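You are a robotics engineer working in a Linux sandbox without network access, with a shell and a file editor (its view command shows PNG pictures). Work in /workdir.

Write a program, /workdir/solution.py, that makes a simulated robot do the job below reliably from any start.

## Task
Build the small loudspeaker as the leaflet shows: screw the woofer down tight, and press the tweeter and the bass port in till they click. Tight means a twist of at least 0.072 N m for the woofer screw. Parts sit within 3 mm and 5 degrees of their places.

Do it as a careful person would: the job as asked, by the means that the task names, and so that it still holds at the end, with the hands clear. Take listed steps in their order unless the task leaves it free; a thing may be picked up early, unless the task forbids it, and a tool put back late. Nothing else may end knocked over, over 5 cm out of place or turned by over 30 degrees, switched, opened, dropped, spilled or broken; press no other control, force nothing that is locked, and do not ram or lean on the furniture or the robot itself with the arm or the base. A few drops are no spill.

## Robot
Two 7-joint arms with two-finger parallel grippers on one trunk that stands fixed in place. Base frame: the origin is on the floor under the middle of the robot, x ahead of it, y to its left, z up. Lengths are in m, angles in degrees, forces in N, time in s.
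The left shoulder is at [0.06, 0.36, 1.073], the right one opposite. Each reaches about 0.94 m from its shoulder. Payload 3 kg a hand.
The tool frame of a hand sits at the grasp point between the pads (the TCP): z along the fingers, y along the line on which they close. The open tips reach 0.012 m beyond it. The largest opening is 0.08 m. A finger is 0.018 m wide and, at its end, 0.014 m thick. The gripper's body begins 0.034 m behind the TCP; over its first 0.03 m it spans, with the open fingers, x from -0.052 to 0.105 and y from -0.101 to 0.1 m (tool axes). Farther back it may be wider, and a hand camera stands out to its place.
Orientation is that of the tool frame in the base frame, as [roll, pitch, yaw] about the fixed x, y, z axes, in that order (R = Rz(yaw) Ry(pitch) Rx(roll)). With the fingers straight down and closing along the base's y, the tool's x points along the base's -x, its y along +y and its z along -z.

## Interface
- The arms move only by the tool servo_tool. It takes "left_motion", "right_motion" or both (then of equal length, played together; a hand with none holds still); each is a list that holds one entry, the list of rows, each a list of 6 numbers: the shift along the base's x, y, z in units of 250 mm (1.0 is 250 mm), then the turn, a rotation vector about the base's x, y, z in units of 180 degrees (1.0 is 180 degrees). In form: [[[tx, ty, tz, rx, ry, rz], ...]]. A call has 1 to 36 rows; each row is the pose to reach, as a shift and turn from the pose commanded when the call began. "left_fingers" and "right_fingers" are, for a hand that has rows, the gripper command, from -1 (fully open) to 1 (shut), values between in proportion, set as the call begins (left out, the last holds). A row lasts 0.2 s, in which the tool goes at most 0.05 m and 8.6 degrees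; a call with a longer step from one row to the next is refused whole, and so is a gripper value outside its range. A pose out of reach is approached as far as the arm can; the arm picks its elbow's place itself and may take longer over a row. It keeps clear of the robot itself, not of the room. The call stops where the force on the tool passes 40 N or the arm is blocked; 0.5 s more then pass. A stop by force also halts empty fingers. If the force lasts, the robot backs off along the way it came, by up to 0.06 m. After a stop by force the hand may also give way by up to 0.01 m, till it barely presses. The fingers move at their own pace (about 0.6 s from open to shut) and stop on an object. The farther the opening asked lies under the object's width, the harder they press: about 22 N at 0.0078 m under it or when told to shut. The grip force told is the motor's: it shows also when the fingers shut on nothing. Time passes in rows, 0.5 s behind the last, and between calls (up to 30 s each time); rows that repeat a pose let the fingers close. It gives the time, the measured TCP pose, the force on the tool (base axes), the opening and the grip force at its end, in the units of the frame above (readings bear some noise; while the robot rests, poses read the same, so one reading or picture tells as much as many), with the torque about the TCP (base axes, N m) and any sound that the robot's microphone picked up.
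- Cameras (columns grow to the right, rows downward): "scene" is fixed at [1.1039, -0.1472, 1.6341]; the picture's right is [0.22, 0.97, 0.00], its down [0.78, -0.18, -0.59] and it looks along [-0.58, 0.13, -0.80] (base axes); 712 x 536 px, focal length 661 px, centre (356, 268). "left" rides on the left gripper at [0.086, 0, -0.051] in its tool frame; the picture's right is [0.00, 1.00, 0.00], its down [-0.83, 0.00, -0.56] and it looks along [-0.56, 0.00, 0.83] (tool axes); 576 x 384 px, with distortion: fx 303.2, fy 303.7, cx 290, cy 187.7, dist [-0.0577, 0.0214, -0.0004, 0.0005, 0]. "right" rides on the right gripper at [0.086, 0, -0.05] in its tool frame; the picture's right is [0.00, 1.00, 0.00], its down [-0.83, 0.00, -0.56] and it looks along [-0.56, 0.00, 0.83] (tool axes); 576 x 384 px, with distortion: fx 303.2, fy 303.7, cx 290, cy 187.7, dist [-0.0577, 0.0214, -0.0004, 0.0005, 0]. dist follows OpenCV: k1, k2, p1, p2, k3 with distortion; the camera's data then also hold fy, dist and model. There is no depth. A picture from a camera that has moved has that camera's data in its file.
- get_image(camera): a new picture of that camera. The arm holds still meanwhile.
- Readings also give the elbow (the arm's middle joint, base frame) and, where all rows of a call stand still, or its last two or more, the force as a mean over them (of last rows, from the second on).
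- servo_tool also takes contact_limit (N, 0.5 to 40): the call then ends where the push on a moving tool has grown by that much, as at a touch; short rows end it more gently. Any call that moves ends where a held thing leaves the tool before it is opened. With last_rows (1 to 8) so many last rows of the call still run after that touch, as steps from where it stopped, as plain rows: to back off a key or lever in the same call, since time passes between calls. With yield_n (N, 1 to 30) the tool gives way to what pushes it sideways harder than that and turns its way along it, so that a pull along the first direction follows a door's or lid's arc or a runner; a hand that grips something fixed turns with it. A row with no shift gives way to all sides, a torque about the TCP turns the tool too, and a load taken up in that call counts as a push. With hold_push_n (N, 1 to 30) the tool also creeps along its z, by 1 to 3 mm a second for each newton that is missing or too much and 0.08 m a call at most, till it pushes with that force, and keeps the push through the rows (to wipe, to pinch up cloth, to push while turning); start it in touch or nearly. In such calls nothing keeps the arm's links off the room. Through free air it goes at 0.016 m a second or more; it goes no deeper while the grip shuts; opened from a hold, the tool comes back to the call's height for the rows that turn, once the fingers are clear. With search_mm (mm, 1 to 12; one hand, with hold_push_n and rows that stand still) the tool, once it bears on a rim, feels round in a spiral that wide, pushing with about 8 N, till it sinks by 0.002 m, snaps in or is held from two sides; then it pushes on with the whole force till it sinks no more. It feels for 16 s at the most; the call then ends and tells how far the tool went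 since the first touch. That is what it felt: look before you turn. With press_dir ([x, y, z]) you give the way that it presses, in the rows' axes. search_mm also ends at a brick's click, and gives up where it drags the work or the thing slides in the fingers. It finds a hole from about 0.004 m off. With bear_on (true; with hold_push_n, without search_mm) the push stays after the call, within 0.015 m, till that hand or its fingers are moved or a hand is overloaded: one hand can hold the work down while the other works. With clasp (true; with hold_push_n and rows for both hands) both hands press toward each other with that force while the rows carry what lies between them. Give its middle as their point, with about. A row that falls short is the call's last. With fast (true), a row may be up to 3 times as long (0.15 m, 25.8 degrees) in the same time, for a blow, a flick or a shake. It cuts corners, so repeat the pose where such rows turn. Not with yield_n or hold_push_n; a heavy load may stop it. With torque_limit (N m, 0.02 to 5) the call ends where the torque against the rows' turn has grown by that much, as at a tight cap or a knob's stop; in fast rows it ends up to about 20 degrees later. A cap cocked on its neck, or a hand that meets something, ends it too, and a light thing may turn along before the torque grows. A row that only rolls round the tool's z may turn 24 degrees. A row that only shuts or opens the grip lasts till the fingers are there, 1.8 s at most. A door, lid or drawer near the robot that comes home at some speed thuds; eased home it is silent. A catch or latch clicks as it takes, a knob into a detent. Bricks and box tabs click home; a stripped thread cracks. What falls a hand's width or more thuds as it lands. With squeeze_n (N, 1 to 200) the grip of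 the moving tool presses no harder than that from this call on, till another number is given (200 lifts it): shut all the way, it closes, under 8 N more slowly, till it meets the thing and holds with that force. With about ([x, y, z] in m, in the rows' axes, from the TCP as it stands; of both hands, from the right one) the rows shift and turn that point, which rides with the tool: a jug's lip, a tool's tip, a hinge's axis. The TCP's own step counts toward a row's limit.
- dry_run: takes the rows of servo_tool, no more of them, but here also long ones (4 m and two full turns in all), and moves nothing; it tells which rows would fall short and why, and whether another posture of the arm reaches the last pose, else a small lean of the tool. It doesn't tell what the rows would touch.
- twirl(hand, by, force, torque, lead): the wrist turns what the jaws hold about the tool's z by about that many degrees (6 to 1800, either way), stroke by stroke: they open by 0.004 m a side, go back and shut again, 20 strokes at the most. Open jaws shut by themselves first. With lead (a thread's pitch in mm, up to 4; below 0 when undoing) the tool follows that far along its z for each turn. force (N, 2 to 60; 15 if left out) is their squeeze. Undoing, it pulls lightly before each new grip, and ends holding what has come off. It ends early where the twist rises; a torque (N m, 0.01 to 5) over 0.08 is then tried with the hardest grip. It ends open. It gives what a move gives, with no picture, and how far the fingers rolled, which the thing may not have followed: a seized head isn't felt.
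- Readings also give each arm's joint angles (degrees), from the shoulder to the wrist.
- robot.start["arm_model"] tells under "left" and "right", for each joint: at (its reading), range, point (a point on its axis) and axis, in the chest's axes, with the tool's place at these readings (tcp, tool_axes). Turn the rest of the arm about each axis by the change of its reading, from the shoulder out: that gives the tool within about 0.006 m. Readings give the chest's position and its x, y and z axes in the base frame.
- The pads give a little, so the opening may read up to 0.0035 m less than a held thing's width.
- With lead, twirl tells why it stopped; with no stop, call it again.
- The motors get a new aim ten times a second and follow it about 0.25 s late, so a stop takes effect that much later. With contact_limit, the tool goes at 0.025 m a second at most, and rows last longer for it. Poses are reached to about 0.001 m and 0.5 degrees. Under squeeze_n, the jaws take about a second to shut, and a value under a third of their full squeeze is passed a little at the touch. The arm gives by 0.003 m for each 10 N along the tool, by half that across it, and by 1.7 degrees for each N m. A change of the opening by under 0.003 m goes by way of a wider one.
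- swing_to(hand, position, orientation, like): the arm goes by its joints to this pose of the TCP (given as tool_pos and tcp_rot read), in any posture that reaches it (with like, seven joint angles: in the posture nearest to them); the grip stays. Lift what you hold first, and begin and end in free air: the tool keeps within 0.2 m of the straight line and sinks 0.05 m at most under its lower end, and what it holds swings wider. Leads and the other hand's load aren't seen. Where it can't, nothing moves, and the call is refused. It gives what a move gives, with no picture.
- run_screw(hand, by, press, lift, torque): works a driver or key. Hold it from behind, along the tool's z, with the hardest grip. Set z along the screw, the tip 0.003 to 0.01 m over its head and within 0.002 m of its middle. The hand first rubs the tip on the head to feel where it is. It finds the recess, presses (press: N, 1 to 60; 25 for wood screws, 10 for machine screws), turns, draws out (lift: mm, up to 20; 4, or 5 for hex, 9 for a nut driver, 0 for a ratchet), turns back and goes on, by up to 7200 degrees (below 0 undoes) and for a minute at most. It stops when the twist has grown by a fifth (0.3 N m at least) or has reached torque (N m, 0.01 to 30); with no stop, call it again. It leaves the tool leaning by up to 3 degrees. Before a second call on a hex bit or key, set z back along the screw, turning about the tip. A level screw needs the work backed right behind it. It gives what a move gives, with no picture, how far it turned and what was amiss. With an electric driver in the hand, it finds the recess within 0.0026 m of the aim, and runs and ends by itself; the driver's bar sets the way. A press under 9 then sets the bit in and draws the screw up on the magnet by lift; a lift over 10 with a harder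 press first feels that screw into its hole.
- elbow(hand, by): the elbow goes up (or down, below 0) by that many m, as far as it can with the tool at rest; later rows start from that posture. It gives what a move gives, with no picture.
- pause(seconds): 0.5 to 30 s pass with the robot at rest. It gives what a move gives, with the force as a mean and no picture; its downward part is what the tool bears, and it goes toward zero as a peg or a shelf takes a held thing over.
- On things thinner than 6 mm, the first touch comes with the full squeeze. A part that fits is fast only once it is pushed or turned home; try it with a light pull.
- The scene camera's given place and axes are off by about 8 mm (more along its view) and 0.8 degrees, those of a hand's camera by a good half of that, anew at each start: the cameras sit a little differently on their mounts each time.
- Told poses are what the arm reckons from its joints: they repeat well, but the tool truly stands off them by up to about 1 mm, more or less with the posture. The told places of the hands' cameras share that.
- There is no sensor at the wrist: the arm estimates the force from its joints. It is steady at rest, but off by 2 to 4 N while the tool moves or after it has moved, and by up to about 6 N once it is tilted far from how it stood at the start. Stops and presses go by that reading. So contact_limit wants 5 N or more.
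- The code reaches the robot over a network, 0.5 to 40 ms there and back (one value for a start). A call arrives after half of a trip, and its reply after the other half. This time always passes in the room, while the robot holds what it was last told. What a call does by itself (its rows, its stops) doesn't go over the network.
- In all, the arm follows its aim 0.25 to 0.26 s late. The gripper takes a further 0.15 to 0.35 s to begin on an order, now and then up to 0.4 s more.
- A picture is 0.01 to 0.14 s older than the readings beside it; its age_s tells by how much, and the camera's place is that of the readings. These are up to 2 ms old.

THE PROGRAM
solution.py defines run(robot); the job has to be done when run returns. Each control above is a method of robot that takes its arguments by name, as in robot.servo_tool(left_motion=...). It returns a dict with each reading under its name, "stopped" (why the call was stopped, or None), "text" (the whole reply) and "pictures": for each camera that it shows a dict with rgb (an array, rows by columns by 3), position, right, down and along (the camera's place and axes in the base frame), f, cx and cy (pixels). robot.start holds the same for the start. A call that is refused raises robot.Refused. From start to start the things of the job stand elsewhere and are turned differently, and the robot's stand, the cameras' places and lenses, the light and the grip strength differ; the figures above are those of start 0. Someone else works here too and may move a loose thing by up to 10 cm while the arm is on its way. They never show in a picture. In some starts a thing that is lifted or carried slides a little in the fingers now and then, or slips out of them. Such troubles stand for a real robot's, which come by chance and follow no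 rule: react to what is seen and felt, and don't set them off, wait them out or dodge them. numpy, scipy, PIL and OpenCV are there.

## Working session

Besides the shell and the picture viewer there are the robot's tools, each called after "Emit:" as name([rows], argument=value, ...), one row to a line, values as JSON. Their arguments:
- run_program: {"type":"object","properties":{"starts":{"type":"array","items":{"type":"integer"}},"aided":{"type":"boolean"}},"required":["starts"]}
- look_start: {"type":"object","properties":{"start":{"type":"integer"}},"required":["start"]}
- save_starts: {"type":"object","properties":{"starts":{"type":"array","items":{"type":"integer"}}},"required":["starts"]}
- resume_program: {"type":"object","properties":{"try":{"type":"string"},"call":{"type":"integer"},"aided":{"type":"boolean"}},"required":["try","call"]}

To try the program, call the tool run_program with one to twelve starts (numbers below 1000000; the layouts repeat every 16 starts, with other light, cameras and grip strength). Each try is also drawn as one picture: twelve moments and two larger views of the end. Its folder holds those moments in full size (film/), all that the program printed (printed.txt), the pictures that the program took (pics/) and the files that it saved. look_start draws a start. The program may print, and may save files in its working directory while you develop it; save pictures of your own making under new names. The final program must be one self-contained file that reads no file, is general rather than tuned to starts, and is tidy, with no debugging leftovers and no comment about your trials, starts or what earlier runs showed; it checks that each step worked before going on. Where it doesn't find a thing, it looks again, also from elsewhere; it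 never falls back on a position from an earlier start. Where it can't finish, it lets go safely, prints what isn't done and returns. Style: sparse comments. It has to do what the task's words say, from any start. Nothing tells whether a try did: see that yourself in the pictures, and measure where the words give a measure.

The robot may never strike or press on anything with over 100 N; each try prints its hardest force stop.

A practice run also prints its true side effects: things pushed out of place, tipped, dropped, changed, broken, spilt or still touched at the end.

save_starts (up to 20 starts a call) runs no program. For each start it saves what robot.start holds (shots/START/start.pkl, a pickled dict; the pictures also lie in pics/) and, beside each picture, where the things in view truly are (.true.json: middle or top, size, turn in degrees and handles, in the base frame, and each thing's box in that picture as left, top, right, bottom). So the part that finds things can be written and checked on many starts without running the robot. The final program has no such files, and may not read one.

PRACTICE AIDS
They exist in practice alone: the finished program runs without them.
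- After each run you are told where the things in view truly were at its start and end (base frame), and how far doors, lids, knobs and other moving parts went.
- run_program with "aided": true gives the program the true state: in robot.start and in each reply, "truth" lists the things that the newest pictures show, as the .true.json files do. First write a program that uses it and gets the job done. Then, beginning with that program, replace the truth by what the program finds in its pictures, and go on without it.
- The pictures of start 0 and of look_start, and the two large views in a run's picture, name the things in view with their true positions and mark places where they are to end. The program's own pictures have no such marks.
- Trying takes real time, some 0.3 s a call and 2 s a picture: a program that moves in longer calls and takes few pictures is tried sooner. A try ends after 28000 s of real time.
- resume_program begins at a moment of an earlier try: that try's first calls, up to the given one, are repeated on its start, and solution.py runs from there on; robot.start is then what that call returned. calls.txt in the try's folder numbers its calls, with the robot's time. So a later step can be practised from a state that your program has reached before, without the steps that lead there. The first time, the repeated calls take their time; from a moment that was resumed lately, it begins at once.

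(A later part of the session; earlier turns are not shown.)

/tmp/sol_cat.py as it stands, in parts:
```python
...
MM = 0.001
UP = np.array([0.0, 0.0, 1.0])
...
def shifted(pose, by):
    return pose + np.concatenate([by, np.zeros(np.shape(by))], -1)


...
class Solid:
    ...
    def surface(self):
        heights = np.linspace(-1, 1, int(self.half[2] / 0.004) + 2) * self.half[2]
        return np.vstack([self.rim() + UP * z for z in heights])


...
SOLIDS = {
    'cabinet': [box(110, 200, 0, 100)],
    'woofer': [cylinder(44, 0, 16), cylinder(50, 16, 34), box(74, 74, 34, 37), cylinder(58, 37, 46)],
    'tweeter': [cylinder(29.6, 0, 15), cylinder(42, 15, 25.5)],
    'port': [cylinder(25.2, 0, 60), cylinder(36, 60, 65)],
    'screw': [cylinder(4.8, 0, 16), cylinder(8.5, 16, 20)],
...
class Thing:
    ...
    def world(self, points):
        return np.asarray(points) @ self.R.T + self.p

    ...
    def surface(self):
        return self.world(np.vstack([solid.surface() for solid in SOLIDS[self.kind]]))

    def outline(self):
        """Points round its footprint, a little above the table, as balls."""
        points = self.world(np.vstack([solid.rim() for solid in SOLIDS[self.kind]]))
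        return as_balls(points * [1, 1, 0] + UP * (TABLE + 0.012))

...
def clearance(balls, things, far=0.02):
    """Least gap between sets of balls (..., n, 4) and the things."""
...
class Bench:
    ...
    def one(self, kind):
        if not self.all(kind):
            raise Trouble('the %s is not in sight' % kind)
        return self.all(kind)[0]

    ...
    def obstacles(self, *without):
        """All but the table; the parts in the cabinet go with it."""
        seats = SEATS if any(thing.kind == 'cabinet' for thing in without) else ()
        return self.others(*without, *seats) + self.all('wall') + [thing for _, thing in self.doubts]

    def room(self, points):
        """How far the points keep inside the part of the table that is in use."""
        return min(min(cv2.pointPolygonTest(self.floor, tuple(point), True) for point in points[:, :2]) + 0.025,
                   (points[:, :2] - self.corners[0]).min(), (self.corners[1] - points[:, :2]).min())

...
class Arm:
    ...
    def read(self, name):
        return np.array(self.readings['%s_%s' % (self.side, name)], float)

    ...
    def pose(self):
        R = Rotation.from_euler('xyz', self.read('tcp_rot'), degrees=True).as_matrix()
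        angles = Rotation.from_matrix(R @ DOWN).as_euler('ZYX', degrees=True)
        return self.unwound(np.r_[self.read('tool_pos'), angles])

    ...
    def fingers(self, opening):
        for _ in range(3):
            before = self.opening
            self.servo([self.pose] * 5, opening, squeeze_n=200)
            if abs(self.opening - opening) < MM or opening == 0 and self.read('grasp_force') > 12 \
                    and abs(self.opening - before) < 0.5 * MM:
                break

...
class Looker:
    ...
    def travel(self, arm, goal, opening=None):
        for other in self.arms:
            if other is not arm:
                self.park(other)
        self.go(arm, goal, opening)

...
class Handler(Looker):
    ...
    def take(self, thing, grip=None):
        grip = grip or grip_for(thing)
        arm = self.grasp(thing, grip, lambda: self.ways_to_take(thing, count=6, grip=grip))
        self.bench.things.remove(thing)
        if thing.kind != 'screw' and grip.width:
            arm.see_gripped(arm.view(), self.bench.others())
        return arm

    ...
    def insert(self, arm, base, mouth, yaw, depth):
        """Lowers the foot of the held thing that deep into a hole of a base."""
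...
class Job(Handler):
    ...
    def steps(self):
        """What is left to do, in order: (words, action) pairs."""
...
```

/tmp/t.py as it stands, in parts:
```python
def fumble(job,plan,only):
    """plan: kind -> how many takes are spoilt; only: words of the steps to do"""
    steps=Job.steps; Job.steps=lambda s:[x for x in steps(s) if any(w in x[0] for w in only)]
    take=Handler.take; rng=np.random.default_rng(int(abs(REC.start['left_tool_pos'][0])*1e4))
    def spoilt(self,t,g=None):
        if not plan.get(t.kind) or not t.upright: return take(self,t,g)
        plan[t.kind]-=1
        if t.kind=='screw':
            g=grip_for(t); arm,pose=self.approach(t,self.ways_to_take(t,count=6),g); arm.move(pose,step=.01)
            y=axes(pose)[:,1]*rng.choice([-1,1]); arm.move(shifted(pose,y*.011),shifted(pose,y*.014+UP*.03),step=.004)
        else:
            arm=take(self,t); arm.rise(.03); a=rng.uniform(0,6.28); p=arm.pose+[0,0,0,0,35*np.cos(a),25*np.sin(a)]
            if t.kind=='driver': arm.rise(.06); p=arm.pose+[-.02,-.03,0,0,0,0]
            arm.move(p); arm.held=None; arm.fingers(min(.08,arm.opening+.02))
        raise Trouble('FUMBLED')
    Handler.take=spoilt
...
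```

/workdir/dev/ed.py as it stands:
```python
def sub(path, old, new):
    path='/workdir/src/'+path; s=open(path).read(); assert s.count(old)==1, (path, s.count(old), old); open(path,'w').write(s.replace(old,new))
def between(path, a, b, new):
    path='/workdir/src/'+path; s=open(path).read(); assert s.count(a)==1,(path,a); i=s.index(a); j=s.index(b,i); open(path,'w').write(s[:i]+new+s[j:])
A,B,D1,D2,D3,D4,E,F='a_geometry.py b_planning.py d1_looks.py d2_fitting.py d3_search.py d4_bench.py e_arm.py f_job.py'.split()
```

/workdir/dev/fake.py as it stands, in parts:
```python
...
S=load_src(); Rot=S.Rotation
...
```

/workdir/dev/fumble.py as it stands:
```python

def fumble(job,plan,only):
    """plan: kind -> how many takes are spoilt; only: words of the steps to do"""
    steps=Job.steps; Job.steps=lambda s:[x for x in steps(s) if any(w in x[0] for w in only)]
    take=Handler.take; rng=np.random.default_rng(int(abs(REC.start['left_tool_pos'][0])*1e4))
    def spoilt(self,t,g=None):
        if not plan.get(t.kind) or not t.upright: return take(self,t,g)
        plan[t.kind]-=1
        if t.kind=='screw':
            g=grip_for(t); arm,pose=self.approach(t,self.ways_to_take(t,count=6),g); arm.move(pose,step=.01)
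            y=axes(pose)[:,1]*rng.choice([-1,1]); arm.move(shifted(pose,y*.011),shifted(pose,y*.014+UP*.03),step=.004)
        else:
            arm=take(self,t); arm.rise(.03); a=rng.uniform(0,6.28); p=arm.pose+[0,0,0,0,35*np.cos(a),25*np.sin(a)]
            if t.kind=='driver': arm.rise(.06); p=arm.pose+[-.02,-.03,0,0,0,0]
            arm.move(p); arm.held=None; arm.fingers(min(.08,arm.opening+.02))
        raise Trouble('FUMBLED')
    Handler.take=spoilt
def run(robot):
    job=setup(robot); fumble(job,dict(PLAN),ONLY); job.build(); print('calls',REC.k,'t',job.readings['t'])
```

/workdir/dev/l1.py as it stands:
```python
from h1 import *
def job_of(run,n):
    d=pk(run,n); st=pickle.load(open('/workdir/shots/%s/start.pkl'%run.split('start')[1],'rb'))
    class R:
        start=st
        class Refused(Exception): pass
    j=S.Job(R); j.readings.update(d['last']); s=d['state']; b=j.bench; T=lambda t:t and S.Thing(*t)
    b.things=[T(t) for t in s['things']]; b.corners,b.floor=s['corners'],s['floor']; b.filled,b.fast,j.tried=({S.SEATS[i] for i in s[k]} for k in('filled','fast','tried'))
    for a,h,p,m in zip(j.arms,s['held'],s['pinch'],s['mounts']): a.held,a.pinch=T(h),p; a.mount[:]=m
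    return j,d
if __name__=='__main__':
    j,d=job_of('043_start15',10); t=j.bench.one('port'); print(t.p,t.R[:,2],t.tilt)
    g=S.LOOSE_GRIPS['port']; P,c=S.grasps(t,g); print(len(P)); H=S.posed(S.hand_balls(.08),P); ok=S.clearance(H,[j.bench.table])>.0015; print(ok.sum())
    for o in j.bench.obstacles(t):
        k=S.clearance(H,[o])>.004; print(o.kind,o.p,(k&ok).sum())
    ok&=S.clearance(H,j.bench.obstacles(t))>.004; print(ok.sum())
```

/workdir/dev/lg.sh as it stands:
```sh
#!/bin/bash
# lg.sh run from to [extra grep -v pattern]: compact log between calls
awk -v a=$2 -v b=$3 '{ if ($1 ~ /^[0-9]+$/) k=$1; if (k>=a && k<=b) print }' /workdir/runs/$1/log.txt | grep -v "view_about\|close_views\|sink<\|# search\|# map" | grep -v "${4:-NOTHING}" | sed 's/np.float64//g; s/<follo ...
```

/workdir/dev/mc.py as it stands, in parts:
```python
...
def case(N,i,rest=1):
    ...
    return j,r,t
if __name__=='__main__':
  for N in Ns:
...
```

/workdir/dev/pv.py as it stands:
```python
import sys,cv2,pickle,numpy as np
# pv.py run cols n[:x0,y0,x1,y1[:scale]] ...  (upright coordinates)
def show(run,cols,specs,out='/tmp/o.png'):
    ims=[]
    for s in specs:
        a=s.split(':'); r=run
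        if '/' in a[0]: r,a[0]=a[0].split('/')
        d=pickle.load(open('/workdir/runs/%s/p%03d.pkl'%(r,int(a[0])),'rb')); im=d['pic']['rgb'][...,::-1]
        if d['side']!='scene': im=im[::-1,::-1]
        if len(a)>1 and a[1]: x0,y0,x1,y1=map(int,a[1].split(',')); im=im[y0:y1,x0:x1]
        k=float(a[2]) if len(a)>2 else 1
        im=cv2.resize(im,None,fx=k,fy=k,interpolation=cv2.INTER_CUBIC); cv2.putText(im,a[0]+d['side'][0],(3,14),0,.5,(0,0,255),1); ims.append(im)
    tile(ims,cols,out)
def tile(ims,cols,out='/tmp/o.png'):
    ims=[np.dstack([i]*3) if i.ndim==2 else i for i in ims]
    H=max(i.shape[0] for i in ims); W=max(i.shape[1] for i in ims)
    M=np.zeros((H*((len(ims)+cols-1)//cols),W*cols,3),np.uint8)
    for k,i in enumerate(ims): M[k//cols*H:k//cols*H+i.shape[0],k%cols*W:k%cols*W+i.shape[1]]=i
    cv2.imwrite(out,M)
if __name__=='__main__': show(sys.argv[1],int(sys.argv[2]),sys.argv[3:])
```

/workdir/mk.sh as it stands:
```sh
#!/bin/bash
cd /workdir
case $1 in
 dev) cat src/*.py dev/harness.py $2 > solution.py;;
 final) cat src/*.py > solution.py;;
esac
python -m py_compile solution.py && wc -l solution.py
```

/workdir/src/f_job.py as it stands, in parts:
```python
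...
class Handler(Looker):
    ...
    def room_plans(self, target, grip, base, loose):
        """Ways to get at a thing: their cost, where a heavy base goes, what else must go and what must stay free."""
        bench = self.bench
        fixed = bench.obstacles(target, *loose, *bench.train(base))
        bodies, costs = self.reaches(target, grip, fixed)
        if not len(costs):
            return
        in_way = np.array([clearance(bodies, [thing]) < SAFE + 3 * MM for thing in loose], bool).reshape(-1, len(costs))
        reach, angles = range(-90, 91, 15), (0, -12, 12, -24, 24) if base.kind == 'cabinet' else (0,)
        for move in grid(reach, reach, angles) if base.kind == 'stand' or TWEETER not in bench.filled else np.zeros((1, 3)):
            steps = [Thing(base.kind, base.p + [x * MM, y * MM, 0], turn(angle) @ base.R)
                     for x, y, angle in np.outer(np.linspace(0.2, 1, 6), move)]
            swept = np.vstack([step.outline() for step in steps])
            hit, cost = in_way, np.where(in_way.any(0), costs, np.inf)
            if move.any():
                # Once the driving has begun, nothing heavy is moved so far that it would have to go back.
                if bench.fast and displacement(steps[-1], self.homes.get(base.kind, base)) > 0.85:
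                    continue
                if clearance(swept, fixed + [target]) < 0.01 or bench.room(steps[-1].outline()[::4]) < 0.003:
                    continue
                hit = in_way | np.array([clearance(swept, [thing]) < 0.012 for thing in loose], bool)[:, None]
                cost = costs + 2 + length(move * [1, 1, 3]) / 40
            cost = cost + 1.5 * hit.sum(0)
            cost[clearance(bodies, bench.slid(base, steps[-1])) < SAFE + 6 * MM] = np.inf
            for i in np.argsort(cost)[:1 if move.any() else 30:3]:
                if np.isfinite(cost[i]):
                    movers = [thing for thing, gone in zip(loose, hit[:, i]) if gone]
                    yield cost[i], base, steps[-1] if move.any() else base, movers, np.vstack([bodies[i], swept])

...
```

```bash
cd /workdir/dev; cat > /tmp/q.py <<'EOF'
import sys,re; sys.path.insert(0,'/workdir/dev')
from s1 import *
for run,call in (('047_start14',118),('054_start0',165),('054_start1',411),('054_start3',85),('055_start9',523),('056_start9',154)):
    L=open('/workdir/runs/%s/log.txt'%run).read().split('\n')
    ns=[(int(m.group(1)),int(m.group(2))) for m in (re.match(r'(\d+) pic (\d+)',l) for l in L) if m]
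    after=[n for c,n in ns if c>call][:9]; seen={}
    for n in after:
        for t in pk(run,n)['last'].get('truth') or []:
            if t['name'] in('woofer screw','tweeter','loudspeaker cabinet') and (t.get('tilt',0)>10 or 'cab' in t['name']): seen[(t['name'],tuple(t['centre']))]=t.get('tilt',0)
    print(run,seen)
EOF
python /tmp/q.py
```

```text
047_start14 {('loudspeaker cabinet', (0.556, -0.029, 0.78)): 0}
054_start0 {('loudspeaker cabinet', (0.527, -0.014, 0.78)): 0, ('woofer screw', (0.672, 0.048, 0.733)): 81}
054_start1 {('loudspeaker cabinet', (0.555, -0.012, 0.78)): 0, ('tweeter', (0.483, 0.214, 0.742)): 180}
054_start3 {('loudspeaker cabinet', (0.527, -0.002, 0.78)): 0, ('woofer screw', (0.579, 0.129, 0.74)): 180}
055_start9 {('loudspeaker cabinet', (0.576, -0.047, 0.78)): 0, ('woofer screw', (0.844, 0.033, 0.733)): 81, ('woofer screw', (0.459, 0.061, 0.733)): 81}
056_start9 {('loudspeaker cabinet', (0.576, -0.047, 0.78)): 0, ('woofer screw', (0.537, -0.051, 0.835)): 92}
```

```bash
cd /workdir/dev; cat > mv.py <<'EOF'
# mv.py kind N:i ... top views of Monte-Carlo cases
import sys; kind,cs=sys.argv[1],[tuple(map(int,a.split(':'))) for a in sys.argv[2:]]; sys.argv=['',kind,'1']
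from mc import *
from pv import tile
import cv2
def top(j,t,label):
    im=np.full((400,420,3),255,np.uint8); px=lambda p:np.int32(np.c_[(.35-p[:,1])*800,(.85-p[:,0])*760])
    px=lambda p:np.int32(np.c_[(.33-p[:,1])*800,(.92-p[:,0])*680])
    px=lambda p:np.int32(np.c_[(.36-p[:,1])*700,(.90-p[:,0])*700])
    b=j.bench; c=b.corners; cv2.rectangle(im,*map(tuple,px(c)),(200,200,200),1)
    for o in b.obstacles():
        if o.kind=='wall': continue
        for s in S.SOLIDS[o.kind]: cv2.polylines(im,[cv2.convexHull(px(o.world(s.surface())))],True,(0,0,255) if o is t else (0,0,0),1)
    cv2.putText(im,label,(2,14),0,.5,(255,0,0),1); return im
if __name__=='__main__':
    ims=[]
    for N,i in cs:
        j,r,t=case(N,i); ims.append(top(j,t,'%d:%d'%(N,i)))
    tile(ims,4)
EOF
python mv.py screw 2:2 2:3 5:1 5:3 6:3 10:2 13:1 >/dev/null
```

```text
(no output)
```

View /tmp/o.png

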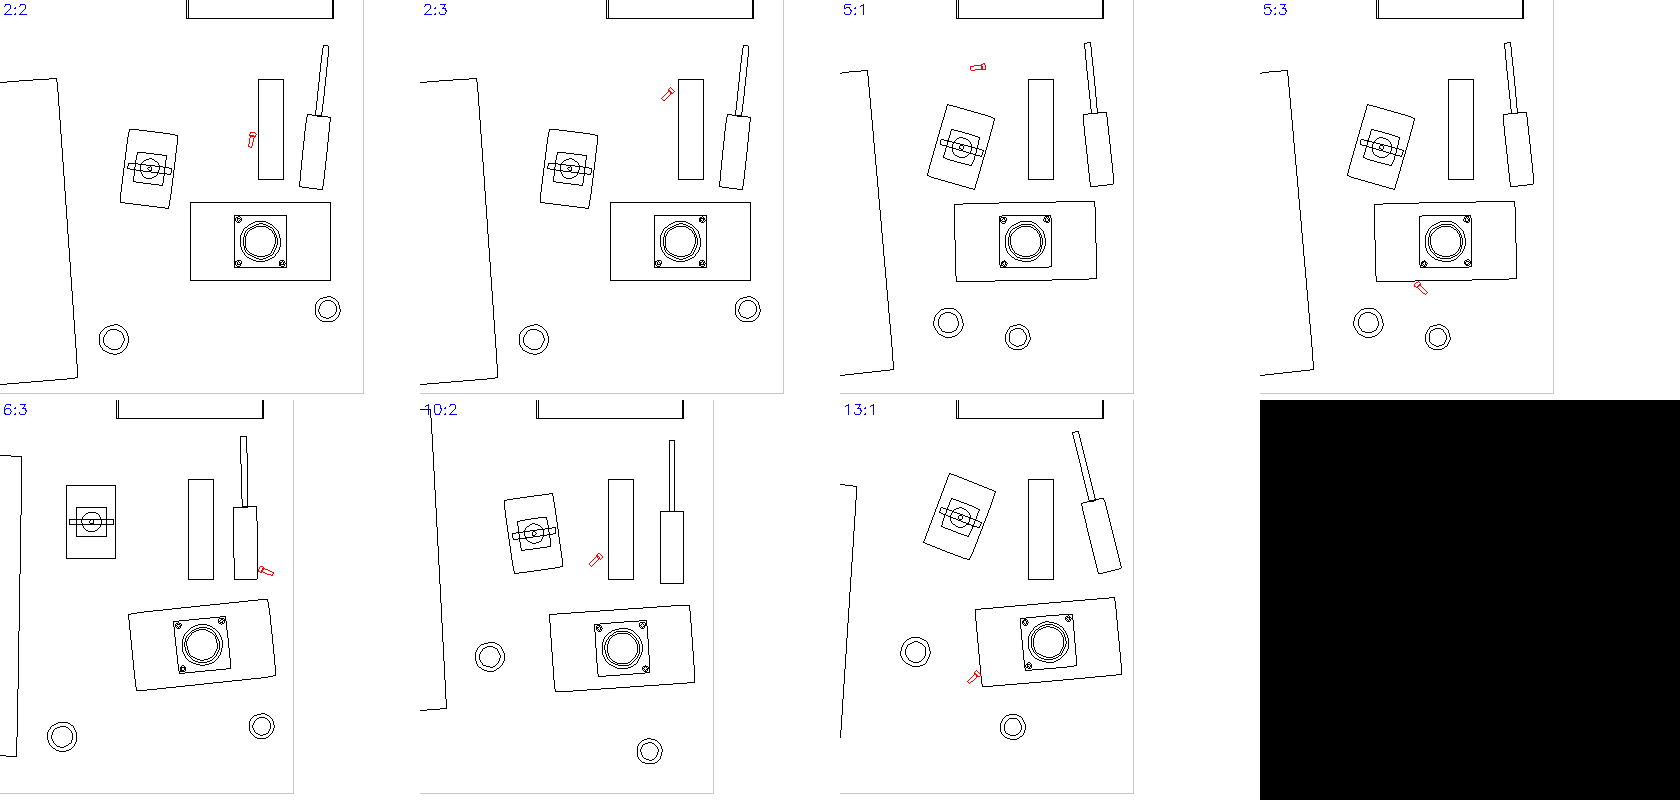

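```bash
cd /workdir; cat > dev/e_tmp.py <<'EOF'
from ed import *
sub(F,'''                if clearance(swept, fixed + [target]) < 0.01 or bench.room(steps[-1].outline()[::4]) < 0.003:
                    continue
''','''                if any(clearance(swept, [thing]) < least for thing, least in gaps) \\
                        or bench.room(steps[-1].outline()[::4]) < 0.003:
                    continue
''')
sub(F,'''        reach, angles = range(-90, 91, 15)''','''        gaps = [(thing, min(0.01, clearance(base.outline(), [thing]) - MM)) for thing in fixed + [target]]
        reach, angles = range(-90, 91, 15)''')
EOF
cd dev; python e_tmp.py; python - <<'EOF'
s=open('fumble.py').read()
s=s.replace("        if t.kind=='screw':\n","""        if globals().get('DROP') and t.kind!='driver':
            arm=take(self,t); up=shifted(arm.pose,UP*(.9-arm.pose[2])); over=up.copy(); u=rng.uniform(0,.9); over[:2]=(1-u)*up[:2]+u*self.bench.one('cabinet').p[:2]
            self.travel(arm,over); arm.held=None; arm.fingers(min(.08,arm.opening+.02))
        elif t.kind=='screw':
""")
s=s.replace("int(abs(REC.start['left_tool_pos'][0])*1e4))","int(abs(REC.start['left_tool_pos'][0])*1e4)+globals().get('SEED',0))")
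open('fumble.py','w').write(s)
EOF
cd ..; (cat dev/fumble.py; echo "PLAN={'screw':1}; ONLY=['woofer','screws in']; STOP_AFTER=3; DROP=True") > /tmp/t.py; ./mk.sh dev /tmp/t.py
```

```text
2176 solution.py
```

Emit:
run_program(starts=[4,0,3,9,6,8], aided=true)

```text
start 4: the program ran to its end; ended at 486 s after 269 calls; force stops 0; side effects: none; picture: runs/057_start4/film.png
truly, at the start (base frame, m): loudspeaker cabinet middle [0.555, -0.012, 0.78], turned 0.0 degrees; woofer middle [0.429, -0.017, 0.753], turned -84.0 degrees; woofer screw middle [0.447, 0.144, 0.74], turned 47.0 degrees; woofer screw middle [0.596, 0.128, 0.74], turned 179.0 degrees; woofer screw middle [0.545, -0.137, 0.74], turned -87.0 degrees; woofer screw middle [0.811, -0.063, 0.74], turned 147.0 degrees; tweeter middle [0.374, -0.115, 0.742], turned -115.0 degrees; bass port middle [0.396, 0.127, 0.762], turned -122.0 degrees; electric cross screwdriver middle [0.741, 0.073, 0.889], turned 23.0 degrees; loudspeaker leaflet middle [0.621, 0.322, 0.863], turned 14.0 degrees; way bar (green end pushed in: it drives in; red: o middle [0.743, 0.069, 0.838], slid to 0.005 (shut -0.005, open 0.005); electric cross screwdriver shaft middle [0.741, 0.074, 0.785], turned to -0.0 degrees (shut 0.0, open 360.0); yellow screwdriver block middle [0.741, 0.074, 0.765], turned 23.0 degrees; power valve middle [0.899, 0.068, 0.804], turned -75.0 degrees; woofer screw block middle [0.715, -0.027, 0.742], turned 0.0 degrees; power valve middle [0.899, -0.012, 0.804], turned -130.0 degrees
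truly, at the end (base frame, m): loudspeaker cabinet middle [0.555, -0.012, 0.78], turned 0.0 degrees; woofer middle [0.555, -0.012, 0.819], turned -90.0 degrees; woofer screw middle [0.524, 0.019, 0.832], turned 76.0 degrees; woofer screw middle [0.586, 0.019, 0.832], turned 127.0 degrees; woofer screw middle [0.524, -0.043, 0.832], turned 44.0 degrees; woofer screw middle [0.586, -0.043, 0.832], turned -88.0 degrees; tweeter middle [0.374, -0.115, 0.742], turned -115.0 degrees; bass port middle [0.396, 0.127, 0.762], turned -122.0 degrees
truly, parts that move: way bar (green end pushed in: it drives in; red: o slides from -5 (shut) to 5 (open) mm: 5 at the start, 5 to 5 on the way, 5 at the end; electric cross screwdriver shaft turns from 0 (shut) to 360 (open) degrees: -0 at the start, -0 to -0 on the way, -0 at the end
Setback: Trouble('FUMBLED') call 78 pic 24 ['fit', 'fetch', 'spoilt']
The loudspeaker is built.
calls 269 t 486.1

start 0: the program ran to its end; ended at 664 s after 331 calls; force stops 0; side effects: none; picture: runs/057_start0/film.png
truly, at the start (base frame, m): loudspeaker cabinet middle [0.555, -0.012, 0.78], turned 0.0 degrees; woofer middle [0.404, -0.02, 0.753], turned 114.0 degrees; woofer screw middle [0.566, -0.139, 0.74], turned 154.0 degrees; woofer screw middle [0.489, 0.136, 0.74], turned -74.0 degrees; woofer screw middle [0.629, 0.003, 0.74], turned 1.0 degrees; woofer screw middle [0.482, -0.067, 0.74], turned -170.0 degrees; tweeter middle [0.394, 0.14, 0.742], turned 108.0 degrees; bass port middle [0.421, 0.076, 0.762], turned 168.0 degrees; loudspeaker leaflet middle [0.674, 0.306, 0.863], turned 15.0 degrees; electric cross screwdriver middle [0.764, 0.071, 0.889], turned 26.0 degrees; way bar (green end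 pushed in: it drives in; red: o middle [0.767, 0.066, 0.838], slid to 0.005 (shut -0.005, open 0.005); electric cross screwdriver shaft middle [0.764, 0.071, 0.785], turned to -0.0 degrees (shut 0.0, open 360.0); yellow screwdriver block middle [0.764, 0.071, 0.765], turned 26.0 degrees; cross screwdriver middle [0.756, -0.103, 0.745], turned 2.0 degrees; woofer screw block middle [0.715, -0.027, 0.742], turned 0.0 degrees
truly, at the end (base frame, m): loudspeaker cabinet middle [0.544, -0.031, 0.78], turned -11.0 degrees; woofer middle [0.544, -0.031, 0.819], turned 170.0 degrees; woofer screw middle [0.569, -0.067, 0.832], turned -169.0 degrees; woofer screw middle [0.519, 0.005, 0.832], turned 65.0 degrees; woofer screw middle [0.58, -0.006, 0.832], turned 46.0 degrees; woofer screw middle [0.508, -0.056, 0.832], turned -132.0 degrees; tweeter middle [0.394, 0.14, 0.742], turned 108.0 degrees; bass port middle [0.421, 0.076, 0.762], turned 168.0 degrees
truly, parts that move: way bar (green end pushed in: it drives in; red: o slides from -5 (shut) to 5 (open) mm: 5 at the start, 5 to 5 on the way, 5 at the end; electric cross screwdriver shaft turns from 0 (shut) to 360 (open) degrees: -0 at the start, -0 to -0 on the way, -0 at the end
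Setback: Trouble('the screw left the fingers') call 70 pic 22 ['fit', 'fetch', 'spoilt', 'travel', 'go', 'follow_route', 'move', 'servo']
Setback: NoWay('no free place for the screw') call 209 pic 52 ['fit', 'fetch', 'lay_out']
Setback: NoWay('no way to place the screw') call 244 pic 63 ['fit', 'way_to_place']
The loudspeaker is built.
calls 331 t 663.9

start 3: the program ran to its end; ended at 516 s after 275 calls; force stops 0; side effects: none; picture: runs/057_start3/film.png
truly, at the start (base frame, m): loudspeaker cabinet middle [0.527, -0.002, 0.78], turned 3.0 degrees; woofer middle [0.538, 0.168, 0.753], turned -91.0 degrees; woofer screw middle [0.365, -0.05, 0.74], turned 75.0 degrees; woofer screw middle [0.61, 0.133, 0.74], turned -167.0 degrees; woofer screw middle [0.607, -0.142, 0.74], turned 38.0 degrees; woofer screw middle [0.628, 0.029, 0.74], turned 100.0 degrees; tweeter middle [0.411, 0.141, 0.742], turned 161.0 degrees; bass port middle [0.389, -0.006, 0.762], turned 173.0 degrees; loudspeaker leaflet middle [0.576, 0.328, 0.863], turned 2.0 degrees; electric cross screwdriver middle [0.717, 0.112, 0.889], turned -17.0 degrees; way bar (green end pushed in: it drives in; red: o middle [0.715, 0.108, 0.838], slid to 0.005 (shut -0.005, open 0.005); electric cross screwdriver shaft middle [0.717, 0.113, 0.785], turned to -0.0 degrees (shut 0.0, open 360.0); yellow screwdriver block middle [0.717, 0.113, 0.765], turned -17.0 degrees; cross screwdriver middle [0.74, -0.1, 0.745], turned -11.0 degrees
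truly, at the end (base frame, m): loudspeaker cabinet middle [0.468, -0.003, 0.78], turned -8.0 degrees; woofer middle [0.468, -0.003, 0.819], turned -97.0 degrees; woofer screw middle [0.433, -0.029, 0.832], turned -112.0 degrees; woofer screw middle [0.442, 0.032, 0.832], turned 140.0 degrees; woofer screw middle [0.494, -0.038, 0.832], turned -18.0 degrees; woofer screw middle [0.503, 0.023, 0.832], turned 117.0 degrees; tweeter middle [0.411, 0.141, 0.742], turned 161.0 degrees; bass port middle [0.387, 0.07, 0.762], turned 143.0 degrees
truly, parts that move: way bar (green end pushed in: it drives in; red: o slides from -5 (shut) to 5 (open) mm: 5 at the start, 5 to 5 on the way, 5 at the end; electric cross screwdriver shaft turns from 0 (shut) to 360 (open) degrees: -0 at the start, -0 to -0 on the way, -0 at the end
  call 86 fingers<spoilt<fetch<fit ['heard: thud']
Setback: Trouble('FUMBLED') call 86 pic 26 ['fit', 'fetch', 'spoilt']
The loudspeaker is built.
calls 275 t 516.5

start 9: the program ran to its end; ended at 1017 s after 457 calls; force stops 0; side effects: nearfield tool was pushed out of place; picture: runs/057_start9/film.png
truly, at the start (base frame, m): loudspeaker cabinet middle [0.562, -0.002, 0.78], turned 3.0 degrees; woofer middle [0.404, 0.03, 0.753], turned -102.0 degrees; woofer screw middle [0.545, 0.124, 0.74], turned -96.0 degrees; woofer screw middle [0.839, 0.025, 0.74], turned -143.0 degrees; woofer screw middle [0.482, 0.031, 0.74], turned 15.0 degrees; woofer screw middle [0.659, 0.009, 0.74], turned 57.0 degrees; tweeter middle [0.534, 0.17, 0.742], turned -98.0 degrees; bass port middle [0.412, -0.126, 0.762], turned 63.0 degrees; loudspeaker leaflet middle [0.578, 0.358, 0.863], turned 6.0 degrees; cross screwdriver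 middle [0.752, -0.105, 0.745], turned 1.0 degrees; electric cross screwdriver middle [0.707, 0.09, 0.889], turned 13.0 degrees; woofer screw block middle [0.715, -0.027, 0.742], turned 0.0 degrees; way bar (green end pushed in: it drives in; red: o middle [0.708, 0.086, 0.838], slid to 0.005 (shut -0.005, open 0.005); driver valve middle [0.899, -0.092, 0.786], turned -115.0 degrees; power valve middle [0.899, -0.012, 0.804], turned -130.0 degrees; electric cross screwdriver shaft middle [0.707, 0.091, 0.785], turned to -0.0 degrees (shut 0.0, open 360.0)
truly, at the end (base frame, m): loudspeaker cabinet middle [0.489, -0.002, 0.78], turned 4.0 degrees; woofer middle [0.489, -0.002, 0.819], turned -86.0 degrees; woofer screw middle [0.456, 0.027, 0.832], turned 117.0 degrees; woofer screw middle [0.518, 0.031, 0.832], turned -117.0 degrees; woofer screw middle [0.522, -0.031, 0.832], turned 139.0 degrees; woofer screw middle [0.46, -0.035, 0.832], turned 152.0 degrees; tweeter middle [0.534, 0.17, 0.742], turned -98.0 degrees; bass port middle [0.412, -0.126, 0.762], turned 63.0 degrees
truly, parts that move: way bar (green end pushed in: it drives in; red: o slides from -5 (shut) to 5 (open) mm: 5 at the start, 5 to 5 on the way, 5 at the end; electric cross screwdriver shaft turns from 0 (shut) to 360 (open) degrees: -0 at the start, -0 to -0 on the way, 0 at the end
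  call 51 retreat<travel<close_views<cle ['left hand out of reach, approached as far as the arm can: row 12 (row 12: the arm is stret']
  call 86 fingers<spoilt<fetch<fit ['heard: thud']
Setback: Trouble('FUMBLED') call 86 pic 26 ['fit', 'fetch', 'spoilt']
  call 199 move<follow_route<travel<aim<g ['stopped in row 10 (right hand): the held thing left the tool; the commanded pose is now th']
Setback: Trouble('the screw left the fingers') call 200 pic 52 ['fit', 'gauge_beside', 'aim', 'travel', 'go', 'follow_route', 'move', 'servo']
  call 290 move<follow_route<travel<put_d ['stopped in row 17 (right hand): the held thing left the tool; the commanded pose is now th']
Setback: Trouble('the screw left the fingers') call 291 pic 73 ['fit', 'fetch', 'lay_out', 'put_down', 'travel', 'go', 'follow_route', 'move', 'servo']
The loudspeaker is built.
calls 457 t 1016.6

start 6: the program ran to its end; ended at 488 s after 248 calls; force stops 0; side effects: none; picture: runs/057_start6/film.png
truly, at the start (base frame, m): loudspeaker cabinet middle [0.55, 0.071, 0.78], turned 6.0 degrees; woofer middle [0.406, 0.094, 0.753], turned -78.0 degrees; woofer screw middle [0.548, 0.261, 0.74], turned 129.0 degrees; woofer screw middle [0.683, -0.043, 0.74], turned 73.0 degrees; woofer screw middle [0.814, 0.095, 0.74], turned 36.0 degrees; woofer screw middle [0.597, -0.057, 0.74], turned 131.0 degrees; tweeter middle [0.419, 0.271, 0.742], turned -79.0 degrees; bass port middle [0.434, -0.014, 0.762], turned -56.0 degrees; loudspeaker leaflet middle [0.607, 0.432, 0.863], turned -1.0 degrees; electric cross screwdriver middle [0.726, 0.229, 0.889], turned 0.0 degrees; way bar (green end pushed in: it drives in; red: o middle [0.726, 0.224, 0.838], slid to 0.005 (shut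 -0.005, open 0.005); electric cross screwdriver shaft middle [0.726, 0.23, 0.785], turned to -0.0 degrees (shut 0.0, open 360.0); yellow screwdriver block middle [0.726, 0.23, 0.765], turned 0.0 degrees; cross screwdriver middle [0.746, 0.01, 0.745], turned 1.0 degrees; woofer screw block middle [0.715, 0.073, 0.742], turned 0.0 degrees
truly, at the end (base frame, m): loudspeaker cabinet middle [0.55, 0.071, 0.78], turned 6.0 degrees; woofer middle [0.55, 0.071, 0.819], turned -84.0 degrees; woofer screw middle [0.578, 0.105, 0.832], turned -138.0 degrees; woofer screw middle [0.523, 0.037, 0.832], turned 159.0 degrees; woofer screw middle [0.585, 0.043, 0.832], turned -167.0 degrees; woofer screw middle [0.516, 0.098, 0.832], turned -31.0 degrees; tweeter middle [0.419, 0.271, 0.742], turned -79.0 degrees; bass port middle [0.434, -0.014, 0.762], turned -56.0 degrees
truly, parts that move: way bar (green end pushed in: it drives in; red: o slides from -5 (shut) to 5 (open) mm: 5 at the start, 5 to 5 on the way, 5 at the end; electric cross screwdriver shaft turns from 0 (shut) to 360 (open) degrees: -0 at the start, -0 to -0 on the way, -0 at the end
Setback: Trouble('FUMBLED') call 83 pic 26 ['fit', 'fetch', 'spoilt']
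  call 125 retreat<travel<close_views<cle ['right hand out of reach, approached as far as the arm can: row 24 (row 24: the arm is stre']
The loudspeaker is built.
calls 248 t 487.6

start 8: the program ran to its end; ended at 772 s after 385 calls; force stops 0; side effects: none; picture: runs/057_start8/film.png
truly, at the start (base frame, m): loudspeaker cabinet middle [0.559, -0.022, 0.78], turned -3.0 degrees; woofer middle [0.426, 0.009, 0.753], turned -14.0 degrees; woofer screw middle [0.651, -0.151, 0.74], turned 115.0 degrees; woofer screw middle [0.514, 0.113, 0.74], turned -147.0 degrees; woofer screw middle [0.642, 0.065, 0.74], turned 39.0 degrees; woofer screw middle [0.76, 0.016, 0.74], turned -2.0 degrees; tweeter middle [0.467, 0.127, 0.742], turned 103.0 degrees; bass port middle [0.454, -0.113, 0.762], turned 7.0 degrees; electric cross screwdriver middle [0.723, 0.137, 0.889], turned 8.0 degrees; loudspeaker leaflet middle [0.64, 0.356, 0.863], turned 14.0 degrees; way bar (green end pushed in: it drives in; red: o middle [0.723, 0.133, 0.838], slid to 0.005 (shut -0.005, open 0.005); electric cross screwdriver shaft middle [0.723, 0.138, 0.785], turned to -0.0 degrees (shut 0.0, open 360.0); yellow screwdriver block middle [0.722, 0.138, 0.765], turned 8.0 degrees; cross screwdriver middle [0.74, -0.099, 0.745], turned -1.0 degrees; woofer screw block middle [0.715, -0.027, 0.742], turned 0.0 degrees; power valve middle [0.899, 0.068, 0.804], turned -75.0 degrees
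truly, at the end (base frame, m): loudspeaker cabinet middle [0.53, -0.024, 0.78], turned 10.0 degrees; woofer middle [0.53, -0.024, 0.819], turned 10.0 degrees; woofer screw middle [0.494, 0.002, 0.832], turned -97.0 degrees; woofer screw middle [0.566, -0.049, 0.832], turned 29.0 degrees; woofer screw middle [0.505, -0.06, 0.832], turned 61.0 degrees; woofer screw middle [0.556, 0.012, 0.832], turned -57.0 degrees; tweeter middle [0.467, 0.127, 0.742], turned 103.0 degrees; bass port middle [0.454, -0.113, 0.762], turned 7.0 degrees
truly, parts that move: way bar (green end pushed in: it drives in; red: o slides from -5 (shut) to 5 (open) mm: 5 at the start, 5 to 5 on the way, 5 at the end; electric cross screwdriver shaft turns from 0 (shut) to 360 (open) degrees: -0 at the start, -0 to -0 on the way, -0 at the end
Setback: Trouble('FUMBLED') call 86 pic 26 ['fit', 'fetch', 'spoilt']
Setback: NoWay('no way to place the screw') call 155 pic 48 ['fit', 'way_to_place']
Setback: Trouble('the screw is not in its place') call 356 pic 90 ['fit']
The loudspeaker is built.
calls 385 t 771.5
```

```bash
cd /workdir; W=170 dev/lg.sh 057_start0 195 300 "swing_home\|fingers<rel\|rise<" | head -60; echo; W=170 dev/lg.sh 057_start8 135 160 "swing_home\|fingers<rel\|rise<"; echo ...;  W=170 dev/lg.sh 057_start8 300 385 "swing_home\|fingers<rel\|rise<" | head -70; grep -n "move<drag" runs/057_start9/log.txt | cut -c1-120
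```

```text
195 r feel<grasp<drag<make_room [0.5269,0.0749,0.827] [-179.8,0.1,-179.2] w0.03 q[29,36,15,107,-14,39,51] 
196 r fingers<grasp<drag<make_room [0.5271,0.0753,0.8271] [-179.9,0.0,-178.8] w0.0204 q[29,36,15,107,-14,39,51] 
197 r fingers<grasp<drag<make_room [0.5271,0.0753,0.8271] [-179.9,0.0,-178.8] w0.0204 q[29,36,15,107,-14,39,51] 
198 r move<drag<make_room [0.5608,0.0579,0.8271] [180.0,-0.1,169.3] w0.02 q[28,38,12,103,-12,40,58] 
201 pic 52 right drag<make_room
   # locate 0.64 cabinet err [-0.7 -0.6  0. ] yaw 0.3 tilt 0.0/0
202 r move<approach<grasp<take<lay_out [0.5613,0.0573,0.8644] [-180.0,-0.1,168.8] w0.031 q[28,34,13,104,-10,44,57] 
203 r move<approach<grasp<take<lay_out [0.4931,0.144,0.7748] [-179.8,10.1,-108.5] w0.032 q[25,46,24,105,-29,25,-5] 
204 r feel<grasp<take<lay_out [0.4938,0.1434,0.7506] [-179.8,10.1,-108.5] w0.032 q[26,49,22,104,-30,23,-5] 
205 r feel<grasp<take<lay_out [0.4931,0.1431,0.7445] [-179.8,10.1,-108.5] w0.032 q[26,50,22,103,-30,23,-4] 
206 r feel<grasp<take<lay_out [0.4932,0.1431,0.744] [-179.8,10.1,-108.5] w0.032 q[26,50,22,103,-30,23,-4] ['touch']
207 r feel<grasp<take<lay_out [0.4932,0.143,0.744] [-179.9,10.1,-108.5] w0.032 q[26,50,22,103,-30,23,-4] ['touch']
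208 r fingers<grasp<take<lay_out [0.4932,0.1431,0.744] [-179.8,10.1,-108.5] w0.008 q[26,50,22,103,-30,23,-4] 
209 r fingers<grasp<take<lay_out [0.4932,0.1431,0.744] [-179.8,10.1,-108.5] w0.008 q[26,50,22,103,-30,23,-4] 
   # SETBACK NoWay('no free place for the screw') 
   # way_to_place raised NoWay('no way to place the screw') last share 0.79
231 l move<park<put_down<set_down<empty_hands<fit [0.5314,0.2679,1.2567] [-180.0,-5.5,155.8] w0.0192 q[8,-10,4,102,-1,94,-13] 
232 l move<park<put_down<set_down<empty_hands<fit [0.4994,0.3103,1.2908] [-179.9,-0.2,-179.5] w0.0192 q[4,-19,2,107,1,93,6] 
233 r move<put_down<set_down<empty_hands<fit [0.394,-0.0308,0.7591] [-179.8,0.2,-164.9] w0.008 q[25,27,15,140,-27,15,50] 
234 r feel<put_down<set_down<empty_hands<fit [0.3947,-0.0304,0.7441] [-179.8,0.1,-165.0] w0.008 q[27,30,13,138,-28,14,51] ['touch']
235 r feel<put_down<set_down<empty_hands<fit [0.3948,-0.0304,0.7441] [-179.8,0.1,-165.0] w0.008 q[27,30,13,138,-28,14,51] ['touch']
   # SETBACK NoWay('no way to place the screw') 
272 r move<park<approach<grasp<take<lay_out [0.4801,-0.381,1.2] [179.6,0.1,-180.0] w0.0188 q[12,-26,-12,126,-5,80,2] 
274 l move<approach<grasp<take<lay_out [0.3973,-0.0173,0.7943] [-179.9,-14.3,21.5] w0.0322 q[30,25,16,134,-52,26,-65] 
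275 l move<approach<grasp<take<lay_out [0.3952,-0.0293,0.7756] [180.0,-15.3,15.4] w0.0322 q[31,29,16,131,-59,24,-64] 
276 l feel<grasp<take<lay_out [0.3934,-0.0293,0.7509] [180.0,-15.3,15.4] w0.0322 q[33,32,14,129,-63,23,-60] 
277 l feel<grasp<take<lay_out [0.3942,-0.029,0.7451] [180.0,-15.3,15.4] w0.0322 q[34,34,13,129,-64,23,-60] 
278 l feel<grasp<take<lay_out [0.3941,-0.0289,0.7449] [180.0,-15.3,15.4] w0.0322 q[34,34,13,129,-64,23,-60] ['touch']
279 l fingers<grasp<take<lay_out [0.3942,-0.0289,0.7449] [180.0,-15.3,15.4] w0.008 q[34,34,13,129,-64,23,-60] 
280 l fingers<grasp<take<lay_out [0.3942,-0.0289,0.7449] [180.0,-15.3,15.4] w0.008 q[34,34,13,129,-64,23,-60] 
281 l move<put_down<lay_out [0.394,-0.0306,0.8195] [180.0,-15.3,15.4] w0.008 q[28,22,21,134,-52,27,-71] 
282 l move<put_down<lay_out [0.3902,-0.0298,0.8198] [179.9,-15.0,176.7] w0.008 q[34,24,14,127,7,41,37] 
283 l move<put_down<lay_out [0.3881,-0.0308,0.7599] [-179.8,-15.6,-164.8] w0.008 q[34,32,13,128,14,30,48] 
284 l feel<put_down<lay_out [0.3886,-0.0309,0.7449] [-179.9,-15.6,-164.7] w0.008 q[35,34,12,127,14,28,48] ['touch']
285 l feel<put_down<lay_out [0.3887,-0.031,0.7449] [-179.9,-15.6,-164.7] w0.008 q[35,34,12,127,14,28,48] ['touch']
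294 r move<park<approach<grasp<take [0.4798,-0.3807,1.1995] [-179.9,0.0,180.0] w0.0188 q[21,-27,-19,126,-9,80,5] 
296 l move<approach<grasp<take [0.3823,-0.0326,0.7769] [-179.8,0.1,-163.8] w0.019 q[38,27,11,134,-14,20,77] 
297 l feel<grasp<take [0.3826,-0.0315,0.7535] [-179.9,0.1,-163.7] w0.019 q[39,31,9,133,-16,17,78] 
298 l feel<grasp<take [0.3838,-0.0325,0.7469] [-179.9,0.1,-163.7] w0.019 q[40,32,8,132,-16,17,78] 
299 l feel<grasp<take [0.3835,-0.0324,0.7431] [-179.9,0.1,-163.7] w0.019 q[40,32,8,132,-16,16,78] 
300 l fingers<grasp<take [0.3834,-0.0328,0.7431] [-179.9,0.1,-163.7] w0.008 q[40,32,8,132,-16,16,78] 

140 r move<approach<grasp<take [0.6053,-0.0629,0.882] [179.9,0.2,159.5] w0.0154 q[22,27,7,112,-5,42,52] 
141 pic 46 right grasp<take
   # locate 0.44 screw err [-1.2 -1.1  0. ] yaw -71.0 tilt 180.0/180
142 r feel<grasp<take [0.6059,-0.0656,0.858] [-180.0,0.2,159.7] w0.0154 q[22,29,6,112,-5,39,52] 
143 r feel<grasp<take [0.6061,-0.0657,0.8522] [-180.0,0.2,159.7] w0.0154 q[22,30,6,112,-5,39,52] 
144 r fingers<grasp<take [0.6061,-0.0657,0.8522] [-180.0,0.2,159.7] w0.0028 q[22,30,6,112,-5,39,52] 
145 r fingers<grasp<take [0.6061,-0.0657,0.8522] [-180.0,0.2,159.7] w0.0028 q[22,30,6,112,-5,39,52] 
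   # way_to_place raised NoWay('no way to place the screw') last share 0.44
146 r move<put_down<set_down<empty_hands<fit [0.606,-0.0654,0.8698] [-180.0,0.2,159.7] w0.0028 q[22,28,6,112,-5,41,52] 
147 r move<put_down<set_down<empty_hands<fit [0.7528,-0.0724,0.767] [-179.8,34.9,-104.9] w0.0028 q[-17,69,44,88,-18,22,-60] 
148 r feel<put_down<set_down<empty_hands<fit [0.753,-0.0723,0.75] [-179.9,34.8,-104.9] w0.0028 q[-16,71,43,86,-18,21,-61] ['touch']
149 r feel<put_down<set_down<empty_hands<fit [0.7532,-0.0723,0.75] [-179.9,34.8,-104.9] w0.0028 q[-16,71,43,86,-18,21,-61] ['touch']
   # SETBACK NoWay('no way to place the screw') 
...
300 r feel<gauge<gauge<gauge_beside<fit [0.6046,-0.0587,0.8528] [175.3,-29.3,134.4] w0.0081 q[20,34,3,104,34,54,46] ['touch']
301 r feel<gauge<gauge<gauge_beside<fit [0.6043,-0.0585,0.8528] [175.4,-29.3,134.4] w0.0081 q[20,34,3,104,34,54,46] ['touch']
   # gauge -0.1 True
303 r move<aim [0.5913,-0.0575,0.8701] [175.6,-29.7,134.3] w0.0081 q[20,30,3,107,35,55,46] 
304 pic 81 right aim
   # locate 0.66 cabinet err [ 0.3 -1.2 -0. ] yaw 0.2 tilt 0.0/0
   # held 0.22 screw err [ 0.4 -0.3  0.5] yaw -31.0 tilt 0.5/1
305 r move<aim [0.592,-0.0578,0.8697] [176.2,-29.8,134.4] w0.0081 q[20,31,3,107,34,56,47] 
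309 r feel [0.5912,-0.058,0.8499] [176.1,-29.8,134.4] w0.0081 q[20,33,3,107,35,54,46] 
310 r feel [0.5917,-0.0579,0.8476] [176.1,-29.7,134.4] w0.0081 q[20,33,3,107,35,54,45] 
311 pic 82 right still_upright
   # held 0.25 screw err [-0.2 -0.7 -0. ] yaw -30.6 tilt 0.5/1
314 pic 83 right fit
   # locate 0.70 cabinet err [-0.2 -0.9 -0. ] yaw 0.2 tilt 0.0/0
   # in_seat 0.51 screw err [ 0.2 -0.  -0.4] yaw -18.8 tilt 0.2/0 off [-0.   0.3 -0.4] -0.0
315 r move<park<approach<grasp<drag<make_room [0.4798,-0.3801,1.1997] [-180.0,-0.1,180.0] w0.019 q[10,-26,-11,125,-5,80,2] 
317 l move<approach<grasp<drag<make_room [0.5638,0.0663,0.8575] [179.9,0.2,177.2] w0.0302 q[27,24,3,120,-3,36,29] 
318 pic 84 left grasp<drag<make_room
   # locate 0.55 cabinet err [ 0.8 -1.2 -0. ] yaw 0.2 tilt 0.0/0
319 l feel<grasp<drag<make_room [0.5657,0.0665,0.8325] [179.9,0.2,177.2] w0.0302 q[27,27,3,120,-3,33,29] 
320 l feel<grasp<drag<make_room [0.5655,0.0665,0.8276] [179.9,0.2,177.2] w0.0302 q[27,28,3,120,-3,32,29] 
321 l fingers<grasp<drag<make_room [0.5641,0.0674,0.8273] [179.9,0.1,177.0] w0.0199 q[27,28,3,120,-3,32,29] 
322 l fingers<grasp<drag<make_room [0.5641,0.0674,0.8273] [179.9,0.2,177.0] w0.0199 q[27,28,3,120,-3,32,29] 
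323 l move<drag<make_room [0.516,0.0651,0.8274] [180.0,0.2,-170.6] w0.0199 q[32,23,1,129,-1,28,43] 
326 pic 85 left drag<make_room
   # locate 0.57 cabinet err [ 1.  -0.1  0. ] yaw -0.1 tilt 0.0/0
327 l move<park<approach<grasp<take [0.5003,0.3099,1.291] [-179.8,-0.3,179.9] w0.0308 q[21,-19,-12,106,-4,93,10] 
329 r move<approach<grasp<take [0.6151,-0.0073,0.8631] [179.9,-4.0,-20.5] w0.019 q[21,34,13,104,-16,42,-116] 
330 r move<approach<grasp<take [0.6412,0.0637,0.7844] [-180.0,-5.2,9.8] w0.019 q[22,52,17,87,-24,40,-139] 
331 pic 86 right grasp<take
   # locate 0.62 screw err [-0.5 -1.   0. ] yaw -39.0 tilt 0.0/0
332 r feel<grasp<take [0.6416,0.0641,0.7593] [-180.0,-5.2,9.8] w0.019 q[23,55,16,85,-25,39,-139] 
333 r feel<grasp<take [0.6404,0.0637,0.7529] [-180.0,-5.2,9.8] w0.019 q[23,56,16,85,-25,38,-138] 
334 r fingers<grasp<take [0.6404,0.0637,0.7528] [-180.0,-5.2,9.8] w0.0078 q[23,56,16,85,-25,38,-138] 
335 r fingers<grasp<take [0.6404,0.0637,0.7528] [-180.0,-5.2,9.8] w0.0078 q[23,56,16,85,-25,38,-138] 
   # place (0,(15.999999999999996),(0.002))
336 r move<aim<gauge_beside<fit [0.6408,0.0628,0.8877] [179.9,-5.1,9.8] w0.0078 q[19,42,21,89,-22,49,-141] 
337 r move<aim<gauge_beside<fit [0.492,-0.0622,0.8673] [-179.9,-4.9,35.7] w0.0078 q[2,17,30,136,-18,26,-168] 
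338 pic 87 right aim<gauge_beside<fit
   # locate 0.67 cabinet err [ 0.7 -1.4  0. ] yaw -0.2 tilt 0.0/0
   # held 0.37 screw err [-0.2 -1.5 -0.7] yaw -38.1 tilt 1.0/2
339 r move<aim<gauge_beside<fit [0.4915,-0.0642,0.8673] [179.4,-5.6,35.7] w0.0078 q[3,16,30,136,-20,25,-167] 
341 r feel<gauge<gauge<gauge_beside<fit [0.4918,-0.0641,0.8528] [179.4,-5.6,35.7] w0.0078 q[4,19,28,136,-22,24,-165] ['touch']
342 r feel<gauge<gauge<gauge_beside<fit [0.4918,-0.0641,0.8528] [179.4,-5.6,35.7] w0.0078 q[4,19,28,136,-22,24,-165] ['touch']
   # gauge -0.3 True
344 r move<aim [0.5043,-0.0622,0.8705] [179.4,-5.6,35.8] w0.0078 q[2,18,30,134,-20,26,-168] 
345 pic 88 right aim
   # locate 0.69 cabinet err [ 0.1 -1.3  0. ] yaw -0.3 tilt 0.0/0
   # held 0.37 screw err [-0.6 -1.5 -0.4] yaw -38.1 tilt 0.5/1
346 r move<aim [0.5032,-0.062,0.8697] [178.8,-6.1,35.3] w0.0078 q[3,17,29,134,-21,26,-166] 
350 r feel [0.5032,-0.0614,0.8494] [178.8,-6.1,35.3] w0.0078 q[5,20,27,134,-25,24,-163] 
351 r feel [0.5031,-0.0613,0.8474] [178.8,-6.1,35.3] w0.0078 q[5,21,27,134,-25,23,-163] 
352 pic 89 right still_upright
   # held 0.34 screw err [-0.4 -2.  -0.6] yaw -38.6 tilt 0.2/1
355 pic 90 right fit
   # locate 0.71 cabinet err [ 0.2 -1.2  0. ] yaw -0.3 tilt 0.0/0
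   # in_seat 0.41 screw err [-0.2 -0.7 -0.4] yaw -51.3 tilt 0.1/0 off [-0.1  0.3 -0.4] -0.0
356 r fingers<take_back<fit [0.5035,-0.0609,0.877] [178.8,-6.1,35.3] w0.0 q[2,16,30,134,-20,27,-166] 
   # SETBACK Trouble('the screw is not in its place') 
   # in_seat 0.54 screw err [ 0.  -0.  -0.6] yaw -51.4 tilt 0.1/0 off [-0.  -0.2 -0.6] -0.0
384 r move<park [0.4792,-0.3803,1.201] [179.8,0.2,180.0] w0.0 q[-18,-26,12,126,6,80,-8] 
227:188 t402.4 l move<drag<make_room<fetch<fit [0.483, 0.0871, 0.8271] [179.9, 0.2, -176.5] w0.02 F[2.3, -2.3, -0.8] q[1
491:425 t967.5 l move<drag<make_room<fetch<fit [0.7355, 0.1647, 0.9297] [-179.4, -0.3, -166.9] w0.042 F[-3.1, -3.8, -0.7
```

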